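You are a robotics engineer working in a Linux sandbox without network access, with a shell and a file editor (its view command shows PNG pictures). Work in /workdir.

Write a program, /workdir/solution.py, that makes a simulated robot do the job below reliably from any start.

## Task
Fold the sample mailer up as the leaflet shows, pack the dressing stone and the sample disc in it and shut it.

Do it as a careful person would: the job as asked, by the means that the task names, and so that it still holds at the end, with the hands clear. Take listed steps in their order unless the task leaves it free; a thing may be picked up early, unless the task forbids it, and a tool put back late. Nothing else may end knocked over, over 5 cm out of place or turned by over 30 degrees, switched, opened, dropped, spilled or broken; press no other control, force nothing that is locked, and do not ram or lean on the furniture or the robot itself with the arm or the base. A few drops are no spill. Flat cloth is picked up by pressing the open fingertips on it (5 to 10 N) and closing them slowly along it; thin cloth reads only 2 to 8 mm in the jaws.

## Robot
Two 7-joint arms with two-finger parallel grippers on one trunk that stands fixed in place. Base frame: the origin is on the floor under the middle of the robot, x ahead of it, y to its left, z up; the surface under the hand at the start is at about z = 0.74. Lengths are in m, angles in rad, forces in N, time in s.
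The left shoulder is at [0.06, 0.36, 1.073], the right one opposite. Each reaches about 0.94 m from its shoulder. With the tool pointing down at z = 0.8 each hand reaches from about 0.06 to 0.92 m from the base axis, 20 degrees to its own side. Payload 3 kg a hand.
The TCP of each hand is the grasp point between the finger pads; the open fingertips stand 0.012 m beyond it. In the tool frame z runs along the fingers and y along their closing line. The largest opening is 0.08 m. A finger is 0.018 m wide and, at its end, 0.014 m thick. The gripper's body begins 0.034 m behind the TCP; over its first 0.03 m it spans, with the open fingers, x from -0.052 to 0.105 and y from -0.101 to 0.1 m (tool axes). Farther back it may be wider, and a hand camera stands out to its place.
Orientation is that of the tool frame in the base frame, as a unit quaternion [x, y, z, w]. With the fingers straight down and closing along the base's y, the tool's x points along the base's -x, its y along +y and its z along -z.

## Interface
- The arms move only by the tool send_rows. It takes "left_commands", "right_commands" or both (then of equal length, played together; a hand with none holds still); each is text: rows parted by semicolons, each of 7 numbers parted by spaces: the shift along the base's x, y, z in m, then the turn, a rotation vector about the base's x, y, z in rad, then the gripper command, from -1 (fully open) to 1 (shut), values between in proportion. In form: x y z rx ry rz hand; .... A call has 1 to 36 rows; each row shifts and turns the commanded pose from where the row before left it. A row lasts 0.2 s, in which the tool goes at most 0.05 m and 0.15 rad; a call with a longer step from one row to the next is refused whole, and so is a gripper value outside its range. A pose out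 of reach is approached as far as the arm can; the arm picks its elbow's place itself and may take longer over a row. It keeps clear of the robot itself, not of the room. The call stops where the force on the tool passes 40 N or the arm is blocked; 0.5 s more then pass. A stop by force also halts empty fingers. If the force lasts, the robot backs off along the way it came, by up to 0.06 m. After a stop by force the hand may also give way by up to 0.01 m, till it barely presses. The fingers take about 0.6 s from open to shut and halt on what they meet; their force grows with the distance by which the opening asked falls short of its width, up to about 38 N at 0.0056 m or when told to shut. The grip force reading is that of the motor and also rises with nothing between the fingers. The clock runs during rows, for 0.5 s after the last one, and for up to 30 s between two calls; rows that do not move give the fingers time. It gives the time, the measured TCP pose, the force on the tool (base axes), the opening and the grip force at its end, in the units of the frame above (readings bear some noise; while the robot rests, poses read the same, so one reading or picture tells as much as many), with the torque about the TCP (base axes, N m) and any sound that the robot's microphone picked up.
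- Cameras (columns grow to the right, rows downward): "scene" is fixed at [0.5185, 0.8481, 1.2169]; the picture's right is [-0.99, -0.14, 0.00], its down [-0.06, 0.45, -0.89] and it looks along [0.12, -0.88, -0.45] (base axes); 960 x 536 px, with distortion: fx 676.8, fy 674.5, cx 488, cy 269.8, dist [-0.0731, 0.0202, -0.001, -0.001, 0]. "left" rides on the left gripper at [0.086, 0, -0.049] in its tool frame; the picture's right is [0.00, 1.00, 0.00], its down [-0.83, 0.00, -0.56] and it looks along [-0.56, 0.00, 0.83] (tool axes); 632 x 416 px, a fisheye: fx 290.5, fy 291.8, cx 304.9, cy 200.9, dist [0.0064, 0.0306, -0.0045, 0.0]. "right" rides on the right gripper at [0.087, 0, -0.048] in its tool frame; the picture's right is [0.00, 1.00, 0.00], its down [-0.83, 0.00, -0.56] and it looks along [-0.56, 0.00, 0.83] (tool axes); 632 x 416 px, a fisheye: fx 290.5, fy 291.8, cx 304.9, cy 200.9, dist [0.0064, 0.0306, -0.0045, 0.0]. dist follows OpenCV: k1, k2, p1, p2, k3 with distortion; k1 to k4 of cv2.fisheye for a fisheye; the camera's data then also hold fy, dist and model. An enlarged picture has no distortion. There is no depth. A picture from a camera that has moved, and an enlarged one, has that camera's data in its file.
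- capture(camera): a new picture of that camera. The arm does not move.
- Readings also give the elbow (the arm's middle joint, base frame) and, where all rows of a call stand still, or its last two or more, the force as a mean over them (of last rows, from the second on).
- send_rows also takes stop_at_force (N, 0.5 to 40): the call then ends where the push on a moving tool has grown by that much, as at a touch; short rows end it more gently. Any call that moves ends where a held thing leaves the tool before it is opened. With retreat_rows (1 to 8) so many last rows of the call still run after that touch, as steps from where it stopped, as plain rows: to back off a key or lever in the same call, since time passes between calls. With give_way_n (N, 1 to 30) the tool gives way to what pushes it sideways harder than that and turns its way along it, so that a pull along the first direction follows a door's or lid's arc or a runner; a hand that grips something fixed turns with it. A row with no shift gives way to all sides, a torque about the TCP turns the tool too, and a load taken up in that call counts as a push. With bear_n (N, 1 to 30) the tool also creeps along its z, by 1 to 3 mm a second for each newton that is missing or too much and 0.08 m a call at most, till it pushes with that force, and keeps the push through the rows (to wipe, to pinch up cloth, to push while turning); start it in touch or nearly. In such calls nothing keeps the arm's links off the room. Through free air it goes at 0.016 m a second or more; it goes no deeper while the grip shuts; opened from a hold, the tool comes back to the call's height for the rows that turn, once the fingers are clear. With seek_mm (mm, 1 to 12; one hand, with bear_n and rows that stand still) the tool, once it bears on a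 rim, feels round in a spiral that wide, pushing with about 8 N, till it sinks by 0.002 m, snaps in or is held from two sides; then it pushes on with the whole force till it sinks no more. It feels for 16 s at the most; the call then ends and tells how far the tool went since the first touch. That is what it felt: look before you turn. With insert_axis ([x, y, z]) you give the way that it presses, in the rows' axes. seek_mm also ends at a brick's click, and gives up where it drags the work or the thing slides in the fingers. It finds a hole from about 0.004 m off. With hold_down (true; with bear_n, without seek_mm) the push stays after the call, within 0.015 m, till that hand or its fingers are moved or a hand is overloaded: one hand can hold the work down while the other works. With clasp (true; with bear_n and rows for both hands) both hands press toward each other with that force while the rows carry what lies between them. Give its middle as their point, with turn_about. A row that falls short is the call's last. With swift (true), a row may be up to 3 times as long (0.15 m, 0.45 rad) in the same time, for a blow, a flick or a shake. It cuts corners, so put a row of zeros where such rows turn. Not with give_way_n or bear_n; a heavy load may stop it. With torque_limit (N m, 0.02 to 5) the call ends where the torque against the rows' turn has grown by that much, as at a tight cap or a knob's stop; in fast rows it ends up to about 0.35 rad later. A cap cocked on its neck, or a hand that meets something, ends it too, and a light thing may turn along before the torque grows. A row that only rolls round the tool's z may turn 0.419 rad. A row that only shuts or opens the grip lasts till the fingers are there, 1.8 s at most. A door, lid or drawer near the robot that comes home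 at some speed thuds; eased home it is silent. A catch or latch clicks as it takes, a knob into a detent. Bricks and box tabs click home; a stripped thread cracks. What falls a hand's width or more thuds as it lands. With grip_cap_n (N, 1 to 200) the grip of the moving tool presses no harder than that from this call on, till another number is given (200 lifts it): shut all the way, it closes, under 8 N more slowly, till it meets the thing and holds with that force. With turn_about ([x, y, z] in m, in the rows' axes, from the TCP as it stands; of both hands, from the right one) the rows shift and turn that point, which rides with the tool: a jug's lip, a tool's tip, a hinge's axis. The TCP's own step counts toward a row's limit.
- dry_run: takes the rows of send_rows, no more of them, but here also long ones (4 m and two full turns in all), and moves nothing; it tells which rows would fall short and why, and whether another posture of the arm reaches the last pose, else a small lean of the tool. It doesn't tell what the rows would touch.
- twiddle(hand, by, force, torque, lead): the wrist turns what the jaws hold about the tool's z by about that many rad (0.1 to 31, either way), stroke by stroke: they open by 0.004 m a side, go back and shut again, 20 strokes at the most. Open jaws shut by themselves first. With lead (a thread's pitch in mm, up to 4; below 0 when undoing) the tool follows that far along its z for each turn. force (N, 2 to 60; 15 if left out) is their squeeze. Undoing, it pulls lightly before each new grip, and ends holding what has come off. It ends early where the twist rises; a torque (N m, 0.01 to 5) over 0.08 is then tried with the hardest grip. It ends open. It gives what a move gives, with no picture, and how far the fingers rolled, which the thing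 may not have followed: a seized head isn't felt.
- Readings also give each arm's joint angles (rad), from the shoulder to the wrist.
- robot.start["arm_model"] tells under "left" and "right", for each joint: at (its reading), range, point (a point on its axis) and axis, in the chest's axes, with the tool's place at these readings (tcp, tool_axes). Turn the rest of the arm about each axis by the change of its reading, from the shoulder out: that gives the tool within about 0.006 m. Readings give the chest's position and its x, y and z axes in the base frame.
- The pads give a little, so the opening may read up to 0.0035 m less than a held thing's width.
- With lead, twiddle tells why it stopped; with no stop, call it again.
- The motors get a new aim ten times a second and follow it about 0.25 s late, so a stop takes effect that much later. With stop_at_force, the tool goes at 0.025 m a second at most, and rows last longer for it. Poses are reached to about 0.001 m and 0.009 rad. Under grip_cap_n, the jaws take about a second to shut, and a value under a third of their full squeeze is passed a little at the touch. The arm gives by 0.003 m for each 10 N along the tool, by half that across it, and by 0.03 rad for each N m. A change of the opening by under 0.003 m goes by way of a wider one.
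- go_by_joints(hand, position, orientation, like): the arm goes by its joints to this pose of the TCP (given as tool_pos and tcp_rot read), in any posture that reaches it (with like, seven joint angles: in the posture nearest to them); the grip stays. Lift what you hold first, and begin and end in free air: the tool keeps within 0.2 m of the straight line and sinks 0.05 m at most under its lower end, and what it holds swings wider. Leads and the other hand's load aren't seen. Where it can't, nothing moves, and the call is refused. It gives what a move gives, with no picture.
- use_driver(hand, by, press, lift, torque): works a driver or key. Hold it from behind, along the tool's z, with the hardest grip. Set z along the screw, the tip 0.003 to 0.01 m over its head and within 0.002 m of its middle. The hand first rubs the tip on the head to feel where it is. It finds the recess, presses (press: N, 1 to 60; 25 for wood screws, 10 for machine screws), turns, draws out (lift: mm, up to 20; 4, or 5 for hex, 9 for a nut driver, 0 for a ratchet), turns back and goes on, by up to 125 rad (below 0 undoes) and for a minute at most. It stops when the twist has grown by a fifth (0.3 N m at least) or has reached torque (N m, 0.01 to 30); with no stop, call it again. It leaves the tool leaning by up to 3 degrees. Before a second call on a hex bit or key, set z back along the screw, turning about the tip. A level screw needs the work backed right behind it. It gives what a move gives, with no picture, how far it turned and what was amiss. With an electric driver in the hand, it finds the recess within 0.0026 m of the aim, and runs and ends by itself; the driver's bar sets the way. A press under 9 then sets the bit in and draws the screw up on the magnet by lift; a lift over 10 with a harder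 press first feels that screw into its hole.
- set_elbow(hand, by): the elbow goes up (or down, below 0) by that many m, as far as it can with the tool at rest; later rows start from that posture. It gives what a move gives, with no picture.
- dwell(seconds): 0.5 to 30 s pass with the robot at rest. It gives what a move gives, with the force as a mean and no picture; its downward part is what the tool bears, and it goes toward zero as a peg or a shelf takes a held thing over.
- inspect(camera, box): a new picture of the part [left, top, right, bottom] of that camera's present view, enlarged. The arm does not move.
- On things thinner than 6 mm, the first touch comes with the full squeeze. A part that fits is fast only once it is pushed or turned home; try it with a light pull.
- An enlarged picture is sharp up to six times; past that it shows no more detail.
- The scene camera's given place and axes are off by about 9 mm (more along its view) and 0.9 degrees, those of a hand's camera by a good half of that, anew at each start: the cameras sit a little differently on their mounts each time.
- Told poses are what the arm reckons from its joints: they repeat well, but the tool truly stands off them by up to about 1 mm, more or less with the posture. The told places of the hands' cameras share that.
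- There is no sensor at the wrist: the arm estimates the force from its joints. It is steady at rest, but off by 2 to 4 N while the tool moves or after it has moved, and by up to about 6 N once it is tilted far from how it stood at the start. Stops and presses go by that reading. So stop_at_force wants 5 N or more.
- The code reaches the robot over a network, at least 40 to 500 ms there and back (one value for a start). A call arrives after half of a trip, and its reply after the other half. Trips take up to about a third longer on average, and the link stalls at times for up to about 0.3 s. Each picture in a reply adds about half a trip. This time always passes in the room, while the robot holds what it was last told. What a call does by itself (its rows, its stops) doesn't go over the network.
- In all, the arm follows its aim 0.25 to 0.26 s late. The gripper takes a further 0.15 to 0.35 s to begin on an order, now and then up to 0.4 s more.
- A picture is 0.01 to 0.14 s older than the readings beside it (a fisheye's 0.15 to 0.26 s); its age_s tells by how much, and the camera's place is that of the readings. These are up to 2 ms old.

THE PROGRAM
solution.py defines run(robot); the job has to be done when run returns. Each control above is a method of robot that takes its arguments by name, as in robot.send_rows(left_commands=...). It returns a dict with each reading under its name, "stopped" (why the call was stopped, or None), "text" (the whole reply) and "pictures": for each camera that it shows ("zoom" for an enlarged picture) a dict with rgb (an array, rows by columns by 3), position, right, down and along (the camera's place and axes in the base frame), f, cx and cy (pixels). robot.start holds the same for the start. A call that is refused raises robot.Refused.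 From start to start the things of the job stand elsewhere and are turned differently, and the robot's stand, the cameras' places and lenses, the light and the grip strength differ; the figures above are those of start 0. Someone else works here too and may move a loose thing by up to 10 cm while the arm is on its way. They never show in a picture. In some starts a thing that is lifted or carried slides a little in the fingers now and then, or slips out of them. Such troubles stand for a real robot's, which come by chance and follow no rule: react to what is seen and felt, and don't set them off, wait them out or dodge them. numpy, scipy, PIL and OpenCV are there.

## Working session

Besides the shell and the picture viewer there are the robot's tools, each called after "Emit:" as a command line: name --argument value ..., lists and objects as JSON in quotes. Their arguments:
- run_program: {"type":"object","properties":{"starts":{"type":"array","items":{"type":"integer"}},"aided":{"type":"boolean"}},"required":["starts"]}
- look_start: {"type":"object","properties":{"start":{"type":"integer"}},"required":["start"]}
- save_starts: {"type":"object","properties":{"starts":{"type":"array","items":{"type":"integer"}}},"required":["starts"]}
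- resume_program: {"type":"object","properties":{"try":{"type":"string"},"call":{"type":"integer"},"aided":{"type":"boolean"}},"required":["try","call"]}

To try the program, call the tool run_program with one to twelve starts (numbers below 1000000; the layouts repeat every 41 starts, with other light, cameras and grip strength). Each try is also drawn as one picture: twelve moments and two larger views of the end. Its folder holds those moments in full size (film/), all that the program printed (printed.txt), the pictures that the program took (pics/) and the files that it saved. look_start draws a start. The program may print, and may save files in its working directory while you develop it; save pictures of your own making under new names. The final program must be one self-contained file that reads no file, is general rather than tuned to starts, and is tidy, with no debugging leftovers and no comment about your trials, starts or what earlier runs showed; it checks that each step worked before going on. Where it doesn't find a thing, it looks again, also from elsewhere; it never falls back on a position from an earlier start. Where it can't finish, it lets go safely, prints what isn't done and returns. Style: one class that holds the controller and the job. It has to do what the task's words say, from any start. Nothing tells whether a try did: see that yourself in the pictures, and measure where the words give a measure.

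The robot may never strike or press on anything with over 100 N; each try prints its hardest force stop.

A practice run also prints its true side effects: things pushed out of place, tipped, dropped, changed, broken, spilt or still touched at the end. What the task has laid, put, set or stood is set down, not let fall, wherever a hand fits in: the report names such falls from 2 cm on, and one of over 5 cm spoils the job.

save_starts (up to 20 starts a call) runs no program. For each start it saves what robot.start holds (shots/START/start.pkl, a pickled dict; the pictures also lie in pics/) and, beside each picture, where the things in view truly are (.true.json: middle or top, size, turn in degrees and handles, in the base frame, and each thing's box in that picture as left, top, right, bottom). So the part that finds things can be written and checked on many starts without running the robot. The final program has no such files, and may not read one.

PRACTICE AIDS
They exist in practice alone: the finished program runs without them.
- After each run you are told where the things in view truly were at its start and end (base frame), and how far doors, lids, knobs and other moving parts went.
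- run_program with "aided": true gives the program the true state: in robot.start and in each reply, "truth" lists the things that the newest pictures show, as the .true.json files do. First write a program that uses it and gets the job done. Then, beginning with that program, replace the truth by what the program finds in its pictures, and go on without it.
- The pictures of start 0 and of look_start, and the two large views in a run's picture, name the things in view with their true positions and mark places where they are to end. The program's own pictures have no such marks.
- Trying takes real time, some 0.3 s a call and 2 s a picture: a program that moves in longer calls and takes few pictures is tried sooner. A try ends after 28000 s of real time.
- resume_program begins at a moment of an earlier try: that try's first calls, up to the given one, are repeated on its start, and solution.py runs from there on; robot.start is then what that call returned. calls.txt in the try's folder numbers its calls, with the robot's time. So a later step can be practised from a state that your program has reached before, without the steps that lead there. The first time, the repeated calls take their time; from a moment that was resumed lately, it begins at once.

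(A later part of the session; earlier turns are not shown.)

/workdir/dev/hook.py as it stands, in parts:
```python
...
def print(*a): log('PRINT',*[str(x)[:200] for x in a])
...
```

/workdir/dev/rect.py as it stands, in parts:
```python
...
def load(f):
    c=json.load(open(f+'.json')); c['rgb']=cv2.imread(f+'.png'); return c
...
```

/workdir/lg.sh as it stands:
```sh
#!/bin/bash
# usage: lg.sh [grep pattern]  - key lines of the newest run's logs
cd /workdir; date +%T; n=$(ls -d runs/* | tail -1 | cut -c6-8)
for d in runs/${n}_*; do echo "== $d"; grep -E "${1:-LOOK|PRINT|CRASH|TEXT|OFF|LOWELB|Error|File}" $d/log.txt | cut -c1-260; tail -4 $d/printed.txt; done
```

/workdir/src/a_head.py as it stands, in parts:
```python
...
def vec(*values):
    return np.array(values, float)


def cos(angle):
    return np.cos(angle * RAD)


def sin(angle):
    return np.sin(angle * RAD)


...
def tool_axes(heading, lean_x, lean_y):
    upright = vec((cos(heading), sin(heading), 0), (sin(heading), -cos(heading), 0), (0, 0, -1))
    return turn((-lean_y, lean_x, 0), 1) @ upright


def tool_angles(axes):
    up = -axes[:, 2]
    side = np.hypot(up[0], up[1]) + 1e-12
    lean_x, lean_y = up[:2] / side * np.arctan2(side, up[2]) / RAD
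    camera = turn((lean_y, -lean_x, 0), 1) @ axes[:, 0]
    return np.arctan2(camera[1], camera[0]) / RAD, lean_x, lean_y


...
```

```bash
cd /workdir && ./lg.sh
```

```text
19:43:41
== runs/054_start16
LOOK1 survey #16 [529.4  54.  252.3] d=[-0.2 -0.2] 0.0
LOOK4 01putitemsaside 0.005 #42 [ 529.5   54.1 -107.7] d=[-0.2 -0.2] -0.0 tuck=4/-0
LOOK6 02layblankacross 0.004 #56 [ 597.8   -6.1 -177. ] d=[ 0.2 -0.4] 0.0 tuck=4/0
LOOK7 03creasewalls 0.022 #76 [ 599.7  -10.9 -177.1] d=[ 0.1 -4.6] -0.1 front=-3/1
#84 act.crease_walls.press_flap.press_on.land.fly t=150 TEXT ['right hand out of reach, approached as far as the arm can: row 1 (row 1: the arm would meet the other arm; short by 0.039 m and 0.0 rad)']
PRINT Setback: a pose was out of reach
LOOK8 03creasewalls 0.009 #93 [ 600.    -6.  -178.9] d=[ 0.2 -0.1] 0.1 floor=34/36 front=39/44 lid=-3/0 tuck=4/0
LOOK9 04raisefrontwall 0.008 #107 [ 602.1  -33.6 -186.5] d=[-0.   0.7] 0.0 front=83/84 tuck=3/0
LOOK10 05raisebackwall 0.006 #123 [601.2 -37.3 173.7] d=[-0.3 -1.7] 0.1 back=40/35 lid=-9/0 tuck=8/0
LOOK11 05raisebackwall 0.005 #139 [600.9 -37.  174. ] d=[-0.3  0.5] -0.1 back=40/35 lid=-7/0 tuck=6/0
CRASH Traceback (most recent call last):
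  File "solution.py", line 1272, in run
  File "solution.py", line 1156, in run
  File "solution.py", line 1146, in carry_out
  File "solution.py", line 1132, in attempt
  File "solution.py", line 1262, in act
    if s.tries.count(i)>s.limit: raise SystemError('dev limit')
SystemError: dev limit
== runs/054_start17
LOOK1 survey #16 [507.6   0.   59.6] d=[-0.1 -0.6] -0.0
LOOK3 01putitemsaside 0.003 #31 [507.7   0.5  59.6] d=[-0.5 -0.8] -0.1
LOOK5 02layblankacross 0.004 #44 [481.2   6.5   3.3] d=[ 0.4 -0.6] 0.0 tuck=3/0
#58 act.crease_walls.tip_floor t=103 Ro=1 Lo=1 back=78 front=4 Lbe=1 d=[-2.5  3. ] -0.7 tilt79 lw=12.6 TEXT ['stopped in row 2 (left hand): the force on the tool passed its limit at 40 N (the readings are from after the stop); the commanded pose is now the mea
PRINT Setback: stopped in row 2 (left hand): the force on the tool passed its limit at 40 N (the readings are from after the stop); the commanded pose is now the measured one
LOOK6 03creasewalls 0.004 #66 [479.3  70.6   3. ] d=[ 0.2 -0.2] -0.0 back=39/36 lid=-4/-0 tuck=6/1
LOOK7 03creasewalls 0.007 #77 [479.8  75.2   3.1] d=[-0.3 -4. ] -0.1 front=-6/1 lid=3/0
#85 act.crease_walls.press_flap.press_on.land.fly t=158 TEXT ['left hand out of reach, approached as far as the arm can: row 3 (row 3: joint 3, 7 at its end (1 is at the shoulder); short by 0.031 m and 0.017 rad)']
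PRINT Setback: a pose was out of reach
LOOK8 03creasewalls 0.011 #94 [479.6  66.1   5.2] d=[ 0.6 -0.6] 0.0 floor=32/37 front=44/48 back=33/37 lid=-3/-0 tuck=5/1 Lo=4/0
#95 act.raise_front.press_flap.press_on.land.fly t=176 TEXT ['left hand out of reach, approached as far as the arm can: row 13 (row 13: joint 3, 7 at its end (1 is at the shoulder); short by 0.038 m and 0.0 rad)']
PRINT Setback: a pose was out of reach
LOOK9 04raisefrontwall 0.004 #102 [479.9  66.    5.3] d=[ 0.3 -0.5] -0.1 tuck=5/1
#103 act.raise_front.press_flap.press_on.land.fly t=189 TEXT ['left hand out of reach, approached as far as the arm can: row 13 (row 13: joint 3, 7 at its end (1 is at the shoulder); short by 0.038 m and 0.0 rad)']
PRINT Setback: a pose was out of reach
LOOK10 04raisefrontwall 0.004 #110 [480.3  66.1   5.3] d=[-0.1 -0.5] -0.1 tuck=4/1
CRASH Traceback (most recent call last):
  File "solution.py", line 1272, in run
  File "solution.py", line 1156, in run
  File "solution.py", line 1146, in carry_out
  File "solution.py", line 1132, in attempt
  File "solution.py", line 1262, in act
    if s.tries.count(i)>s.limit: raise SystemError('dev limit')
SystemError: dev limit
== runs/054_start18
LOOK1 survey #16 [574.  -61.7 247.2] d=[0.4 1.4] 0.2
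LOOK4 01putitemsaside 0.004 #42 [ 574.   -61.3 -112.9] d=[0.8 1.4] 0.2 tuck=3/-0
LOOK6 02layblankacross 0.004 #56 [ 588.2   -5.4 -176.9] d=[-0.9  0.7] 0.2 tuck=3/0
#68 act.crease_walls.tip_floor t=118 Lo=2 front=7 Ro=3 back=47 d=[-1.7  2.1] -0.0 tilt47 |l e=[0. 0. 0.] F=[ 1 -7  5] lw=78.5 |r e=[0. 0. 0.] F=[ 3  4 17] TEXT ['left hand out of reach, approached as far as the arm can: row 23 (row 23: the arm would meet the o
PRINT Setback: a pose was out of reach
#72 withdraw t=124 Ro=1 d=[-0.7  0.5] 0.2 tilt13 OFF right [565.1 -90.1  86.  -86.7   0.1  -9.7   0. ] [-1.7  0.7 -8.1  0.1  0.3 -0.1] [0.387, 0.469, 0.094, 2.178, 0.271, 0.436, -1.401]
#73 check.look.view_from.fly t=128 OFF right [ 495.6 -166.8  308.1 -125.    -8.   -11.5   80. ] [-1.7  1.2 -7.6  0.4  0.3 -0.2] [0.361, -0.269, 0.03, 2.51, 0.223, 0.707, -0.73]
LOOK7 03creasewalls 0.004 #76 [ 588.7   -5.9 -176.7] d=[-1.1  0.7] 0.2 floor=14/13 back=14/13 tuck=4/0
#77 act.crease_walls.rest.fly t=132 OFF right [ 495.6 -166.8  308.1 -125.    -8.   -11.5   80. ] [-1.8  1.1 -7.6  0.4  0.3 -0.2] [0.361, -0.269, 0.03, 2.51, 0.223, 0.707, -0.73]
#78 act.crease_walls.press_on.land.fly t=134 OFF right [564.3 -79.9  48.9 -86.5   0.2  -3.    0. ] [-2.2  1.8 -7.9 -0.   0.6 -0.1] [0.415, 0.574, 0.086, 2.108, 0.017, 0.449, -1.159]
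#83 act.crease_walls.tip_floor t=150 front=4 back=69 d=[-0.5  9.2] 0.1 tilt69 rw=4.3 TEXT ['stopped in row 24 (right hand): the force on the tool passed its limit at 41 N (the readings are from after the stop); the commanded pose is now the measured one']
PRINT Setback: stopped in row 24 (right hand): the force on the tool passed its limit at 41 N (the readings are from after the stop); the commanded pose is now the measured one
LOOK8 03creasewalls 0.004 #91 [ 592.8  -15.1 -177.3] d=[-1.5  0.7] 0.1 floor=28/27 back=29/27 lid=-3/0 tuck=4/0
CRASH Traceback (most recent call last):
  File "solution.py", line 1272, in run
  File "solution.py", line 1156, in run
  File "solution.py", line 1146, in carry_out
  File "solution.py", line 1132, in attempt
  File "solution.py", line 1262, in act
    if s.tries.count(i)>s.limit: raise SystemError('dev limit')
SystemError: dev limit
```

```bash
cd /workdir && for s in 16 17 18; do echo == $s; sed -n '/STEP 03/,/STEP 04/p' runs/054_start$s/log.txt | grep -v "fly t=[0-9]*$" | grep -v "File\|PRINT" | sed 's/act.crease_walls.//' | cut -c1-170; done; python3 - <<'E'
import pickle
d=pickle.load(open('/workdir/shots/16/start.pkl','rb'))
for h in('left',):
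    m=d['arm_model'][h]; print(m if not isinstance(m,dict) else {k:v for k,v in m.items()})
E
```

```text
== 16
STEP 03creasewalls #56
#59 press_on.land t=90 d=[-0.3 -0. ] -0.0
#60 press_on.bear_down t=92 d=[-0.7 -0.3] -0.1 |r e=[-1.   0.4  7.2] F=[ 6  4 15]
#62 tip_floor.land t=100 d=[-0.7 -0.4] -0.1 |r e=[-1.1  0.3  7.2] F=[ 5  3 14]
#63 tip_floor t=101 d=[-0.7 -0.4] -0.1 |r e=[-1.1  0.3  7.2] F=[ 5  3 14]
#64 tip_floor t=102 d=[-0.7 -0.4] -0.1 |r e=[-1.1  0.3  7.2] F=[ 5  3 14]
#65 tip_floor t=103 d=[-0.7 -0.4] -0.1 |r e=[-1.1  0.3  7.2] F=[ 5  3 14]
#66 tip_floor t=103 d=[-0.7 -0.4] -0.1 |r e=[-1.1  0.3  7.2] F=[ 4  3 14]
#67 tip_floor t=106 d=[-0.7 -0.4] -0.1 |l e=[-0.4 -3.8  0.9] F=[  4 -10   6] lw=78.5 |r e=[-1.1  0.4  7.2] F=[ 4  4 14]
#68 tip_floor t=113 Ro=2 Lo=2 front=8 back=79 d=[-1.8  1.9] -0.3 tilt79 |l e=[-0.9  0.   4.1] F=[ 1 -3  7] |r e=[-2.6  1.6  7.3] F=[ 3  4 17]
#70 tip_floor t=120 front=1 back=40 d=[-1.9  0.9] -0.2 tilt40 |r e=[-2.2  1.1  7.5] F=[ 2  2 17]
LOOK7 03creasewalls 0.022 #76 [ 599.7  -10.9 -177.1] d=[ 0.1 -4.6] -0.1 front=-3/1
#78 reach_in t=135 d=[-0.  -0.1] 0.0 tilt39 |r e=[-2.3  1.   7.5] F=[ 1  2 16]
#79 pinch.grip t=136 d=[-0.  -0.1] 0.0 tilt39 lw=2.7 |r e=[-2.3  1.   7.5] F=[ 1  3 17]
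#80 release t=138 d=[-0.1 -0.2] 0.0 tilt39 lw=2.7
#81 release t=140 d=[-0.   0.3] -0.1 tilt39 lw=2.7
#83 t=150 Ro=1 front=88 back=37 d=[-0.3  1.8] -0.1 lw=2.7
#84 press_flap.press_on.land.fly t=150 TEXT ['right hand out of reach, approached as far as the arm can: row 1 (row 1: the arm would meet the other arm; short by 0.039 m 
#85 withdraw t=151 d=[-0.3  1.6] -0.2 tilt1 lw=2.7
#86 withdraw.grip t=152 front=46 d=[-0.9 16.3] 0.8 tilt7
#87 withdraw t=154 front=44 d=[-0.7  4.3] -1.4 tilt33
#88 withdraw t=155 d=[-0.7  4.4] -1.4 tilt33
#89 withdraw t=157 d=[-0.5  4.2] -1.2 tilt33
LOOK8 03creasewalls 0.009 #93 [ 600.    -6.  -178.9] d=[ 0.2 -0.1] 0.1 floor=34/36 front=39/44 lid=-3/0 tuck=4/0
STEP 04raisefrontwall #93
== 17
STEP 03creasewalls #44
#47 press_on.land t=73 d=[ 0. -0.] -0.0
#48 press_on.bear_down t=75 d=[ 0.1 -0. ] -0.0 |l e=[ 0.3 -0.7  7.1] F=[-5  4 19]
#50 tip_floor.land t=82 d=[ 0.2 -0.4] 0.0 |l e=[ 0.5 -0.8  7.2] F=[-4  3 17]
#51 tip_floor t=84 d=[ 0.2 -0.4] 0.0 |l e=[ 0.5 -0.8  7.2] F=[-4  3 17]
#52 tip_floor t=85 d=[ 0.3 -0.4] 0.0 |l e=[ 0.4 -0.9  7.2] F=[-2  2 17]
#53 tip_floor t=86 d=[ 0.3 -0.4] 0.0 |l e=[ 0.4 -0.9  7.2] F=[-3  2 17]
#54 tip_floor t=87 d=[ 0.3 -0.4] 0.0 |l e=[ 0.4 -0.9  7.2] F=[-3  2 17]
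#55 tip_floor t=90 d=[ 0.3 -0.4] 0.0 |l e=[ 0.5 -0.9  7.2] F=[-3  3 17] |r e=[-0.4 -3.8  1.3] F=[  0 -12   4] rw=78.7
#56 tip_floor t=97 Ro=2 Lo=3 back=80 front=7 Lbe=-3 d=[1.  0.5] 0.1 tilt80 |l e=[ 0.9 -0.5  8.8] F=[ 1  1 25]
#58 tip_floor t=103 Ro=1 Lo=1 back=78 front=4 Lbe=1 d=[-2.5  3. ] -0.7 tilt79 lw=12.6 TEXT ['stopped in row 2 (left hand): the force on the tool passed its limit at 40 N 
#59 withdraw t=104 d=[2.3 5. ] 0.6 tilt79
#60 withdraw t=106 back=36 front=1 d=[ 1.7 65.1] -0.3 tilt1
#61 withdraw t=106 d=[ 1.7 65.2] -0.3 tilt1
#62 withdraw t=108 d=[ 1.7 65.2] -0.3 tilt1
LOOK6 03creasewalls 0.004 #66 [479.3  70.6   3. ] d=[ 0.2 -0.2] -0.0 back=39/36 lid=-4/-0 tuck=6/1
STEP 03creasewalls #66
#69 press_on.land t=123 d=[0.1 0.9] 0.0 tilt37 |l e=[0.  0.3 1.9] F=[ 0 -2  9]
#70 press_on.bear_down t=125 d=[0.1 0.9] 0.0 tilt37 |l e=[0.  0.2 7.2] F=[-4  0 25]
#71 t=128 Lo=3 d=[0.2 0.8] 0.1 tilt37 |l e=[0.  0.4 7.4] F=[-2  1 23]
#72 look.view_from.fly t=131 Ro=3
LOOK7 03creasewalls 0.007 #77 [479.8  75.2   3.1] d=[-0.3 -4. ] -0.1 front=-6/1 lid=3/0
#79 reach_in t=143 d=[ 0.1 -0.1] 0.0 tilt37 |l e=[0.2 0.4 7.4] F=[-3  1 24]
#80 pinch.grip t=145 d=[0.1 0.3] -0.1 tilt37 |l e=[0.3 0.4 7.4] F=[-2  1 24] rw=2.6
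#81 release t=146 d=[0.6 0.6] 0.2 tilt37 |l e=[0.2 0.2 0.4] F=[ 2 -1  8] rw=2.6
#82 release t=148 Lo=1 d=[0.9 0.6] 0.1 tilt37 rw=2.6
#83 fly t=152 Ro=1
#84 t=157 front=88 d=[0.4 2. ] -0.1 tilt1 rw=2.6
#85 press_flap.press_on.land.fly t=158 TEXT ['left hand out of reach, approached as far as the arm can: row 3 (row 3: joint 3, 7 at its end (1 is at the shoulder); short 
#86 withdraw t=159 d=[0.5 1.7] -0.1 rw=2.6
#87 withdraw t=161 d=[0.4 1.9] 0.0 rw=2.6
#88 withdraw t=162 d=[0.4 1.9] 0.0 tilt1 rw=2.6
#89 withdraw.grip t=163 front=50 d=[ 1.3 11.4] -1.1 tilt12
#90 withdraw t=165 d=[ 0.3 -5.4] 2.2 tilt37
LOOK8 03creasewalls 0.011 #94 [479.6  66.1   5.2] d=[ 0.6 -0.6] 0.0 floor=32/37 front=44/48 back=33/37 lid=-3/-0 tuck=5/1 Lo=4/0
STEP 04raisefrontwall #94
== 18
STEP 03creasewalls #56
#59 press_on.land t=97 d=[-0.2  0.1] -0.1 |r e=[0.2 0.2 1.9] F=[1 0 7]
#60 press_on.bear_down t=99 d=[-0.7 -0. ] -0.2 |r e=[-0.1  0.   7.2] F=[ 5  1 18]
#62 tip_floor.land t=106 d=[-0.8 -0.1] -0.2 |r e=[-0.2 -0.1  7.3] F=[ 3  1 17]
#63 tip_floor t=107 d=[-0.8 -0.1] -0.2 |r e=[-0.2 -0.1  7.3] F=[ 3  1 17]
#64 tip_floor t=108 d=[-0.8 -0.1] -0.2 |r e=[-0.3 -0.1  7.3] F=[ 3  0 17]
#65 tip_floor t=109 d=[-0.8 -0.1] -0.2 |r e=[-0.3 -0.1  7.3] F=[ 3  0 17]
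#66 tip_floor t=110 d=[-0.8 -0.1] -0.1 |r e=[-0.3 -0.1  7.3] F=[ 3  0 17]
#67 tip_floor t=113 d=[-1.  -0.1] -0.1 |l e=[-0.8 -4.   1.1] F=[  0 -11   4] lw=77.8 |r e=[-0.4 -0.1  7.3] F=[ 2  0 16]
#68 tip_floor t=118 Lo=2 front=7 Ro=3 back=47 d=[-1.7  2.1] -0.0 tilt47 |l e=[0. 0. 0.] F=[ 1 -7  5] lw=78.5 |r e=[0. 0. 0.] F=[ 3  4 17] TEXT ['left hand out of reach, a
#69 withdraw t=119 d=[-1.7  2.3] -0.0 tilt47 |l e=[0.  0.2 0.3] F=[ 0 -6  5] lw=78.7 |r e=[0. 0. 0.] F=[ 3  5 16]
#70 withdraw t=121 front=0 back=12 d=[-1.7  0.6] 0.1 tilt12 |r e=[-0.  -0.7  0. ] F=[ 2  4 15]
#71 withdraw t=122 d=[-1.7  0.6] 0.1 tilt12 |r e=[0. 0. 0.] F=[ 3  6 16]
#72 withdraw t=124 Ro=1 d=[-0.7  0.5] 0.2 tilt13 OFF right [565.1 -90.1  86.  -86.7   0.1  -9.7   0. ] [-1.7  0.7 -8.1  0.1  0.3 -0.1] [0.387, 0.469, 0.094, 2.178, 0.271,
#73 check.look.view_from.fly t=128 OFF right [ 495.6 -166.8  308.1 -125.    -8.   -11.5   80. ] [-1.7  1.2 -7.6  0.4  0.3 -0.2] [0.361, -0.269, 0.03, 2.51, 0.223, 0.707, 
LOOK7 03creasewalls 0.004 #76 [ 588.7   -5.9 -176.7] d=[-1.1  0.7] 0.2 floor=14/13 back=14/13 tuck=4/0
STEP 03creasewalls #76
#77 rest.fly t=132 OFF right [ 495.6 -166.8  308.1 -125.    -8.   -11.5   80. ] [-1.8  1.1 -7.6  0.4  0.3 -0.2] [0.361, -0.269, 0.03, 2.51, 0.223, 0.707, -0.73]
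#78 press_on.land.fly t=134 OFF right [564.3 -79.9  48.9 -86.5   0.2  -3.    0. ] [-2.2  1.8 -7.9 -0.   0.6 -0.1] [0.415, 0.574, 0.086, 2.108, 0.017, 0.449, -1.159]
#79 press_on.land t=137 d=[-0.8 -0.2] -0.1 tilt13 |r e=[ 0.7 -1.7  1.7] F=[ 6  2 21]
#80 press_on.bear_down t=138 d=[-1.  -0.2] -0.1 tilt13 |r e=[ 0.7 -1.8  7.3] F=[12  4 35]
#82 tip_floor.reach_in t=145 d=[-1.1 -0.2] -0.1 tilt13 |r e=[ 0.5 -1.9  7.3] F=[12  5 34]
#83 tip_floor t=150 front=4 back=69 d=[-0.5  9.2] 0.1 tilt69 rw=4.3 TEXT ['stopped in row 24 (right hand): the force on the tool passed its limit at 41 N (the readings ar
#84 withdraw t=152 d=[-2.9 10.8] -0.8 tilt68
#85 withdraw t=154 front=1 back=27 d=[-3.4  9.9] -0.7 tilt27
#86 withdraw t=155 d=[-4.   9.6] -0.7 tilt27
#87 withdraw t=156 d=[-3.9  9.6] -0.7 tilt27
LOOK8 03creasewalls 0.004 #91 [ 592.8  -15.1 -177.3] d=[-1.5  0.7] 0.1 floor=28/27 back=29/27 lid=-3/0 tuck=4/0
STEP 03creasewalls #91
CRASH Traceback (most recent call last):
    TRUTH=True; j.limit=2; j.run()
                           ~~~~~^^
    while plan and self.carry_out(*plan[0][1:]):
                   ~~~~~~~~~~~~~~^^^^^^^^^^^^^^
    self.attempt(action)
    ~~~~~~~~~~~~^^^^^^^^
    return bool(action())
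                ~~~~~~^^
    if s.tries.count(i)>s.limit: raise SystemError('dev limit')
                                 ^^^^^^^^^^^^^^^^^^^^^^^^^^^^^^
SystemError: dev limit

{'at': [0.12287, -0.37577, 0.1508, 2.45219, 0.06318, 1.06238, 0.23265], 'range': [[-2.86234, 2.86234], [-1.72788, 1.72788], [-2.86234, 2.86234], [0.10472, 3.03687], [-2.86234, 2.86234], [-0.57596, 3.12414], [-3.64774, 2.07694]], 'point': [[0.06, 0.36, 0.0], [0.06, 0.36, 0.0], [-0.0551, 0.3742, 0.2939], [0.0187, 0.3526, 0.3239], [0.3829, 0.261, 0.2088], [0.3829, 0.261, 0.2088], [0.4684, 0.2408, 0.1017]], 'axis': [[0.0, 0.0, -1.0], [0.1225, 0.9925, 0.0], [0.3642, -0.045, -0.9302], [0.2599, 0.9641, 0.0552], [-0.8499, 0.2012, 0.4871], [0.2304, 0.9731, -0.0001], [0.0004, 0.0, 1.0]], 'slides': [False, False, False, False, False, False, False], 'tcp': [0.4684, 0.2408, 0.0017], 'tool_axes': [[-1.0, -0.0002, 0.0004], [-0.0002, 1.0, 0.0], [-0.0004, 0.0, -1.0]]}
```

View /workdir/runs/054_start17/film.png

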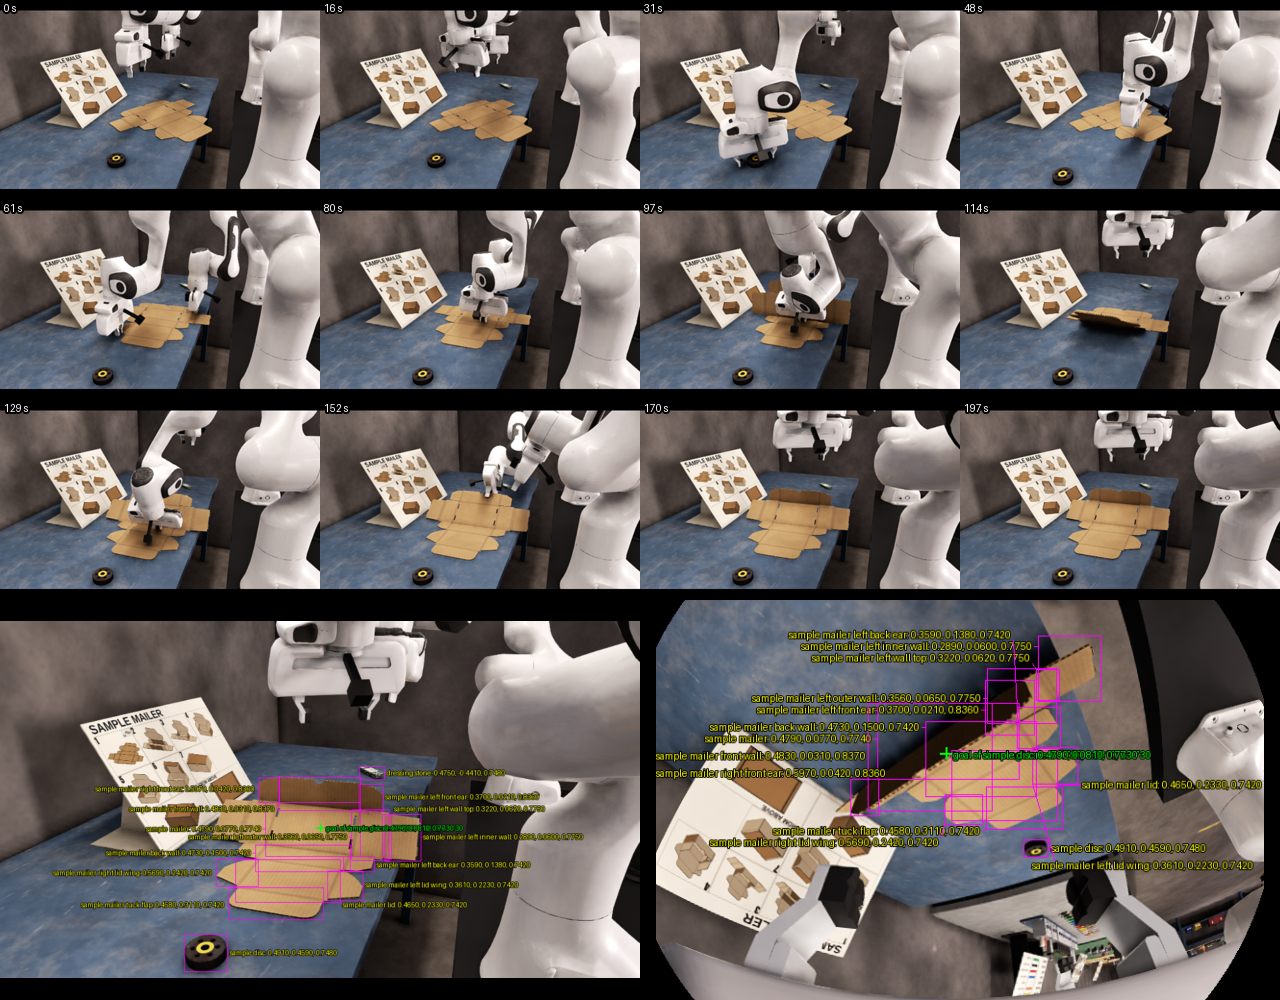

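```bash
cd /workdir && sed -n '/STEP 04/,$p' runs/054_start16/log.txt | grep -v "fly t=[0-9]*$" | grep -v "File\|PRINT" | head -22| cut -c1-170; cat > dev/arm.py <<'E'
"FK/IK of the arms from the arm model (mm, z from table)"
import pickle,numpy as np,cv2
_m=pickle.load(open('/workdir/shots/16/start.pkl','rb'))['arm_model']
AM={h:{k:np.array(v,float) for k,v in _m[h].items()} for h in('left','right')}
def fk(h,q):
    m=AM[h]; R=np.eye(3); t=np.array([0,0,333.]); P=[];A=[]
    for p,a,d in zip(m['point']*1000,m['axis'],q-m['at']):
        P.append(R@p+t); A.append(R@a); r=cv2.Rodrigues(a*d)[0]; t=t+R@(p-r@p); R=R@r
    return R@m['tcp']*1000+t,R@m['tool_axes'].T,np.array(P),np.array(A)
def ik(h,p,R,q,q3=0.):
    q=np.array(q,float); q[2]=q3
    for _ in range(40):
        p0,R0,P,A=fk(h,q); e=np.r_[(p-p0)/400,cv2.Rodrigues(R@R0.T)[0][:,0]]
        if abs(e).max()<2e-3: break
        J=np.c_[np.cross(A,p0-P)/400,A].T; J[:,2]=0
        d=J.T@np.linalg.solve(J@J.T+1e-4*np.eye(6),e); q+=d*min(1,0.4/abs(d).max())
    return q,P,A
E
python3 - <<'E'
import sys,glob; sys.path.insert(0,'dev')
from arm import *
exec(open('src/a_head.py').read())
np.set_printoptions(precision=2,suppress=True,linewidth=200)
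print(AM['right']['range'].T)
p,R,P,A=fk('right',np.array([0.415, 0.574, 0.086, 2.108, 0.017, 0.449, -1.159])); print(p,tool_angles(R))
for x,y,z in((312,60,190),(312,60,60),(312,60,10),(312,0,10),(430,0,10)):
  for hd,l in((185,25),(165,25),(185,12)):
    print(x,y,z,hd,l,ik('left',vec(x,y,z),tool_axes(hd,-l,0),AM['left']['at'])[0])
E
```

```text
STEP 04raisefrontwall #93
#95 act.raise_front.press_flap.press_on.land t=170 Ri=6 Rt=-6 Ro=-1 d=[ 0.2 -0.3] 0.6 tilt17 |r e=[-0.8 -0.5  7.2] F=[-3 -1 16]
#96 act.raise_front.press_flap.press_on.bear_down t=171 d=[0.2 0. ] 0.6 tilt16 |r e=[-0.8 -0.6  7.6] F=[ 0  0 19]
#97 act.raise_front.reach_in.fly t=176 Ri=7
#98 act.raise_front.reach_in t=177 front=26 d=[0.2 0.5] 0.5 tilt16 |r e=[-1.  -0.6  7.4] F=[ 0  1 18]
#99 act.raise_front t=182 Ri=5 Lfe=-4 Lo=0 Rfe=-4 front=138 back=35 d=[-2.3 30.8] -8.1 tilt14 |l e=[-5.2 -4.4  7.9] F=[ -4 -15  19] lw=78.2 |r e=[-0.5  3.8  5.8] F=[-1  6
#101 act.raise_front t=196 Ri=8 Lfe=-1 Rfe=-1 front=84 d=[-1.7 28.9] -7.7 tilt16 |r e=[0.9 2.9 6.9] F=[ 4  8 18]
#102 act.raise_front.release t=197 Ri=3 Rt=-4 d=[-2.1 27.8] -7.6 tilt18
#103 act.raise_front.release t=198 Ri=1 Rt=-2 d=[-1.7 28.6] -7.6 tilt35
LOOK9 04raisefrontwall 0.008 #107 [ 602.1  -33.6 -186.5] d=[-0.   0.7] 0.0 front=83/84 tuck=3/0
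STEP 05raisebackwall #107
#109 act.raise_back.press_flap.press_on.land t=211 Ri=4 Rt=-5 d=[-0.3  0.4] 0.3 tilt16 |l e=[-0.1 -0.1  6.3] F=[ 3 -5 18]
#110 act.raise_back.press_flap.press_on.bear_down t=212 d=[-0.4  0.5] 0.3 tilt16 |l e=[-0.2 -0.1  7.6] F=[ 3 -7 21]
#111 act.raise_back.reach_in.fly t=215 Ri=6
#112 act.raise_back.reach_in t=217 d=[-0.4  0.9] 0.3 tilt16 |l e=[-0.4 -0.3  7.5] F=[ 1 -3 21]
#114 act.raise_back t=226 d=[-0.4  1.8] 0.3 tilt15 |l e=[-0.4  0.1  7.4] F=[ 2 -5 21]
#116 act.raise_back t=243 d=[-0.4  2.1] 0.3 tilt15 |l e=[-0.4  0.9  7.3] F=[ 2 -1 20]
#117 act.raise_back t=244 d=[-0.4  2.1] 0.3 tilt15 |l e=[-0.4  0.9  7.3] F=[ 2 -2 21]
#118 act.raise_back.release t=246 Ri=4 d=[-0.5  1.8] 0.4 tilt17 |l e=[-0.2  0.5  1.7] F=[1 2 6]
#119 act.raise_back.release t=247 Ri=0 Rt=-2 d=[0.2 1.3] 0.2 tilt36
LOOK10 05raisebackwall 0.006 #123 [601.2 -37.3 173.7] d=[-0.3 -1.7] 0.1 back=40/35 lid=-9/0 tuck=8/0
STEP 05raisebackwall #123
[[-2.86 -1.73 -2.86  0.1  -2.86 -0.58 -3.65]
 [ 2.86  1.73  2.86  3.04  2.86  3.12  2.08]]
[562.27 -78.07  41.22] (np.float64(-86.56044573199112), np.float64(0.8328574452005197), np.float64(-3.0665254797162826))
312 60 190 185 25 [ 0.89 -0.27  0.    2.83 -0.89  0.44  1.77]
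312 60 190 165 25 [ 0.89 -0.27  0.    2.84 -0.88  0.44  1.41]
312 60 190 185 12 [ 0.89 -0.26  0.    2.81 -0.35  0.48  1.28]
312 60 60 185 25 [ 0.82  0.22  0.    2.65 -1.67  0.32  2.54]
312 60 60 165 25 [ 0.82  0.22  0.    2.65 -1.67  0.32  2.19]
312 60 60 185 12 [ 0.75  0.22  0.    2.69 -1.11  0.16  1.93]
312 60 10 185 25 [ 0.84  0.4   0.    2.55 -1.89  0.34  2.78]
312 60 10 165 25 [ 0.84  0.4   0.    2.55 -1.89  0.34  2.44]
312 60 10 185 12 [ 0.72  0.42  0.    2.56 -1.52  0.14  2.31]
312 0 10 185 25 [ 0.93  0.45  0.    2.44 -1.65  0.35  2.62]
312 0 10 165 25 [ 0.93  0.45  0.    2.44 -1.64  0.35  2.27]
312 0 10 185 12 [ 0.85  0.46  0.    2.48 -1.18  0.17  2.1 ]
430 0 10 185 25 [ 0.72  0.56  0.    2.25 -1.58  0.28  2.34]
430 0 10 165 25 [ 0.72  0.56  0.    2.25 -1.58  0.28  1.99]
430 0 10 185 12 [ 0.7   0.56  0.    2.31 -0.85  0.18  1.62]
```

```bash
cd /workdir && ls runs/054_start16/film/ && python3 - <<'E'
from PIL import Image
import glob
f=sorted(glob.glob('/workdir/runs/054_start16/film/*'))
ims=[Image.open(x).convert('RGB') for x in (f[7],f[8])]
print(ims[0].size)
W,H=ims[0].size
o=Image.new('RGB',(1400,560))
for i,m in enumerate(ims): o.paste(m.crop((int(W*.2),int(H*.25),int(W*.65),int(H*.89))).resize((700,560),Image.LANCZOS),(700*i,0))
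o.save('/workdir/m.jpg')
E
```

```text
00_0s.png
01_23s.png
02_43s.png
03_61s.png
04_82s.png
05_103s.png
06_120s.png
07_144s.png
08_171s.png
09_204s.png
10_251s.png
11_297s.png
(640, 400)
```

View /workdir/m.jpg

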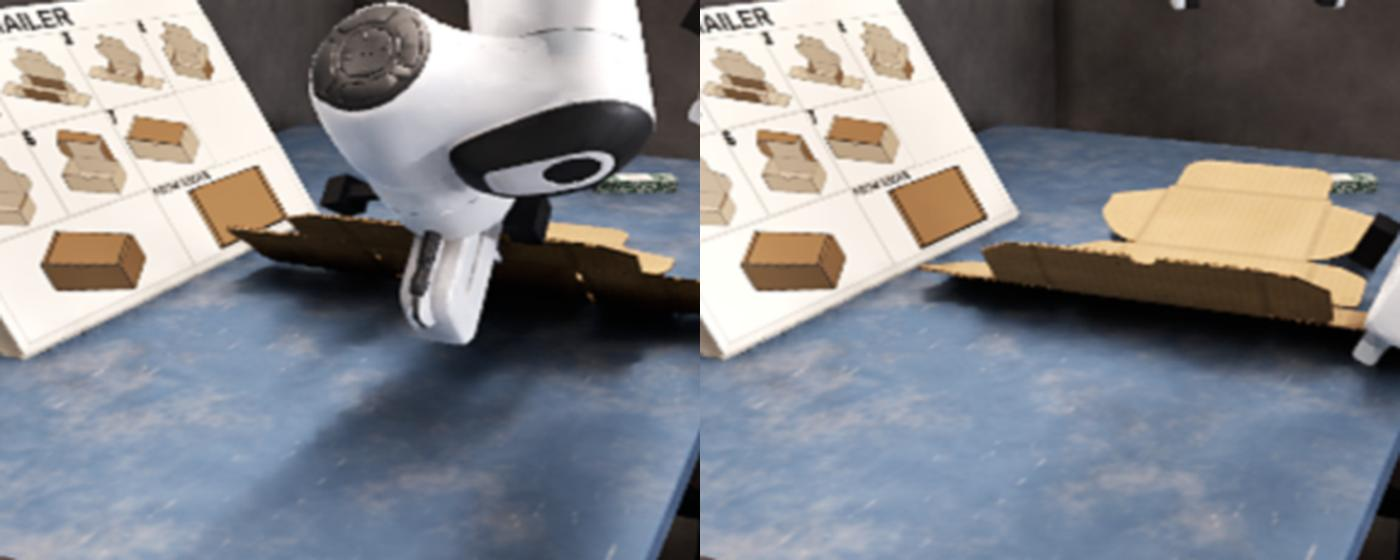

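```bash
cd /workdir && python3 - <<'E'
from PIL import Image
m=Image.open('/workdir/runs/054_start16/film/08_171s.png').convert('RGB')
m.crop((280,110,560,320)).resize((1000,750),Image.LANCZOS).save('/workdir/m.jpg')
E
grep -n "def against" -A12 dev/src_v1/*.py | cut -c1-170
```

```text
dev/src_v1/b_motion.py:100:    def against(self, point, normal, tool, finger, width=OPEN):
dev/src_v1/b_motion.py-101-        """The pose that lays one finger's pad against a face, over this point of it."""
dev/src_v1/b_motion.py-102-        reach = (PAD_CORNERS @ tool_axes(*tool).T @ -vec(*normal)).max()
dev/src_v1/b_motion.py-103-        return self.at(vec(*point) + reach * vec(*normal), tool, width, (0, finger * (width + PAD) / 2, TIP - 7))
dev/src_v1/b_motion.py-104-
dev/src_v1/b_motion.py-105-    def behind(self, panel, flat, angles, tool, finger, width=OPEN):
dev/src_v1/b_motion.py-106-        """The pose that lays a pad against the outside of a panel, at a point of the flat blank."""
dev/src_v1/b_motion.py-107-        rotation, shift = fold(angles)[panel]
dev/src_v1/b_motion.py-108-        return self.against(rotation @ vec(*flat, 0) + shift, -rotation[:, 2], tool, finger, width)
dev/src_v1/b_motion.py-109-
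dev/src_v1/b_motion.py-110-    def settle(self, poses):
dev/src_v1/b_motion.py-111-        """Lowers hands gently on to poses that lie a little under what they meet."""
dev/src_v1/b_motion.py-112-        heights = (22, 14, 9, 6.5, 5, 3.7, 2.4, 1.2, 0)
```

View /workdir/m.jpg

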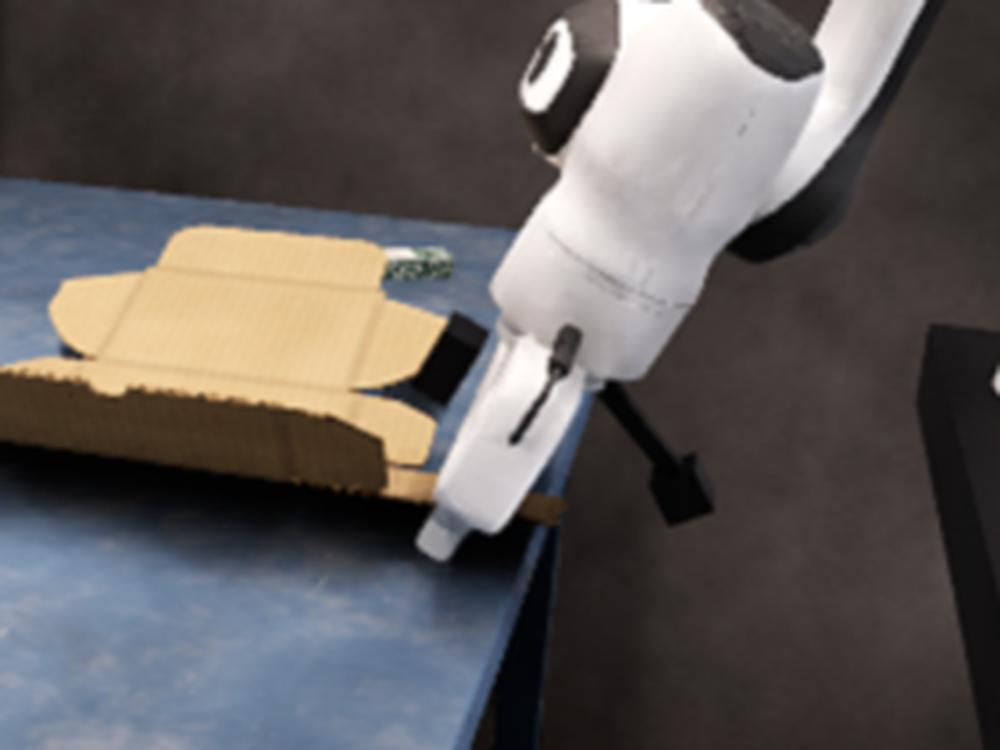

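```bash
cd /workdir; python3 - <<'E'
import sys,glob,pickle; sys.path.insert(0,'dev')
from arm import *
exec(open('src/a_head.py').read())
np.set_printoptions(precision=2,suppress=True,linewidth=200)
L=pickle.load(open('dev/layouts.pkl','rb'))
print(sorted((int(1000*l['leaf'][:,0].min()),k) for k,l in L.items()))
for k in (17,15,24): print(L[k]['leaf'].ravel())
for x,y,hd,l in((312,0,180,25),(300,0,180,15),(290,0,180,10),(285,0,180,5),(300,0,160,15),(300,0,150,20),(400,0,180,15)):
    q=ik('left',vec(x,y,10),tool_axes(hd,0,0),AM['left']['at'])[0]; R=tool_axes(hd,l*cos(hd),l*sin(hd)); q0=ik('left',vec(x,y,10),R,q)[0]; o=[]
    for s in(-1,1):
        q=q0
        for q3 in np.arange(0,1.3,0.2)*s:
            q,P,A=ik('left',vec(x,y,10),R,q,q3)
            if round(q3*5)%3==0: o.append((round(q3,1),q[4:].round(1),P[3].round()))
    print(x,y,hd,l,*[f"{a}:{b}" for a,b,c in sorted(o,key=lambda t:t[0])])
E
```

```text
[(720, 15), (733, 17), (753, 3), (759, 24), (769, 6), (773, 22), (778, 5), (778, 20), (779, 23), (791, 7), (795, 40), (808, 25), (811, 8), (813, 36), (816, 14), (823, 10), (828, 27), (833, 12), (834, 19), (848, 30), (850, 38), (851, 39), (862, 34), (865, 28), (867, 29), (870, 26), (873, 1), (875, 4), (876, 16), (876, 31), (878, 33), (889, 13), (897, 11), (905, 37), (912, 0), (916, 2), (925, 35), (927, 9), (962, 21), (971, 18), (1091, 32)]
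[ 0.76 -0.18  0.73  0.24]
[ 1.01 -0.63  0.72 -0.11]
[ 0.76 -0.26  0.88  0.15]
312 0 180 25 -1.2:[-1.5 -0.6  3. ] -0.6:[-1.5  0.1  2.5] -0.0:[-1.6  0.3  2.5] 0.0:[-1.6  0.3  2.5] 0.6:[-1.8  0.6  2.5] 1.2:[-2.1  1.3  2.2]
300 0 180 15 -1.2:[-1.6 -0.8  3. ] -0.6:[-0.4 -0.1  1.5] -0.0:[-1.4  0.2  2.2] 0.0:[-1.4  0.2  2.2] 0.6:[-1.6  0.5  2.3] 1.2:[-1.9  1.2  2.2]
290 0 180 10 -1.2:[-1.6 -0.9  3. ] -0.6:[-1.  -0.1  1.9] -0.0:[-1.1  0.2  2. ] 0.0:[-1.1  0.2  2. ] 0.6:[-1.4  0.4  2.2] 1.2:[-1.8  1.2  2.1]
285 0 180 5 -1.2:[1.7 1.1 0.1] -0.6:[1.1 0.3 0.3] -0.0:[-0.7  0.1  1.6] 0.0:[-0.7  0.1  1.6] 0.6:[-1.3  0.4  2. ] 1.2:[-1.8  1.1  2. ]
300 0 160 15 -1.2:[-1.4 -0.9  2.5] -0.6:[-1.3 -0.2  2. ] -0.0:[-1.6  0.1  2.1] 0.0:[-1.6  0.1  2.1] 0.6:[-1.7  0.4  2. ] 1.2:[-2.   1.2  1.8]
300 0 150 20 -1.2:[-1.2 -0.9  2.1] -0.6:[-2.4 -0.1  2.9] -0.0:[-2.1  0.1  2.4] 0.0:[-2.1  0.1  2.4] 0.6:[-2.   0.4  2.1] 1.2:[-2.3  1.4  1.5]
400 0 180 15 -1.2:[-1.6 -0.9  2.9] -0.6:[-0.6 -0.1  1.5] -0.0:[-1.2  0.2  1.9] 0.0:[-1.2  0.2  1.9] 0.6:[-1.5  0.5  2. ] 1.2:[-1.9  1.2  1.9]
```

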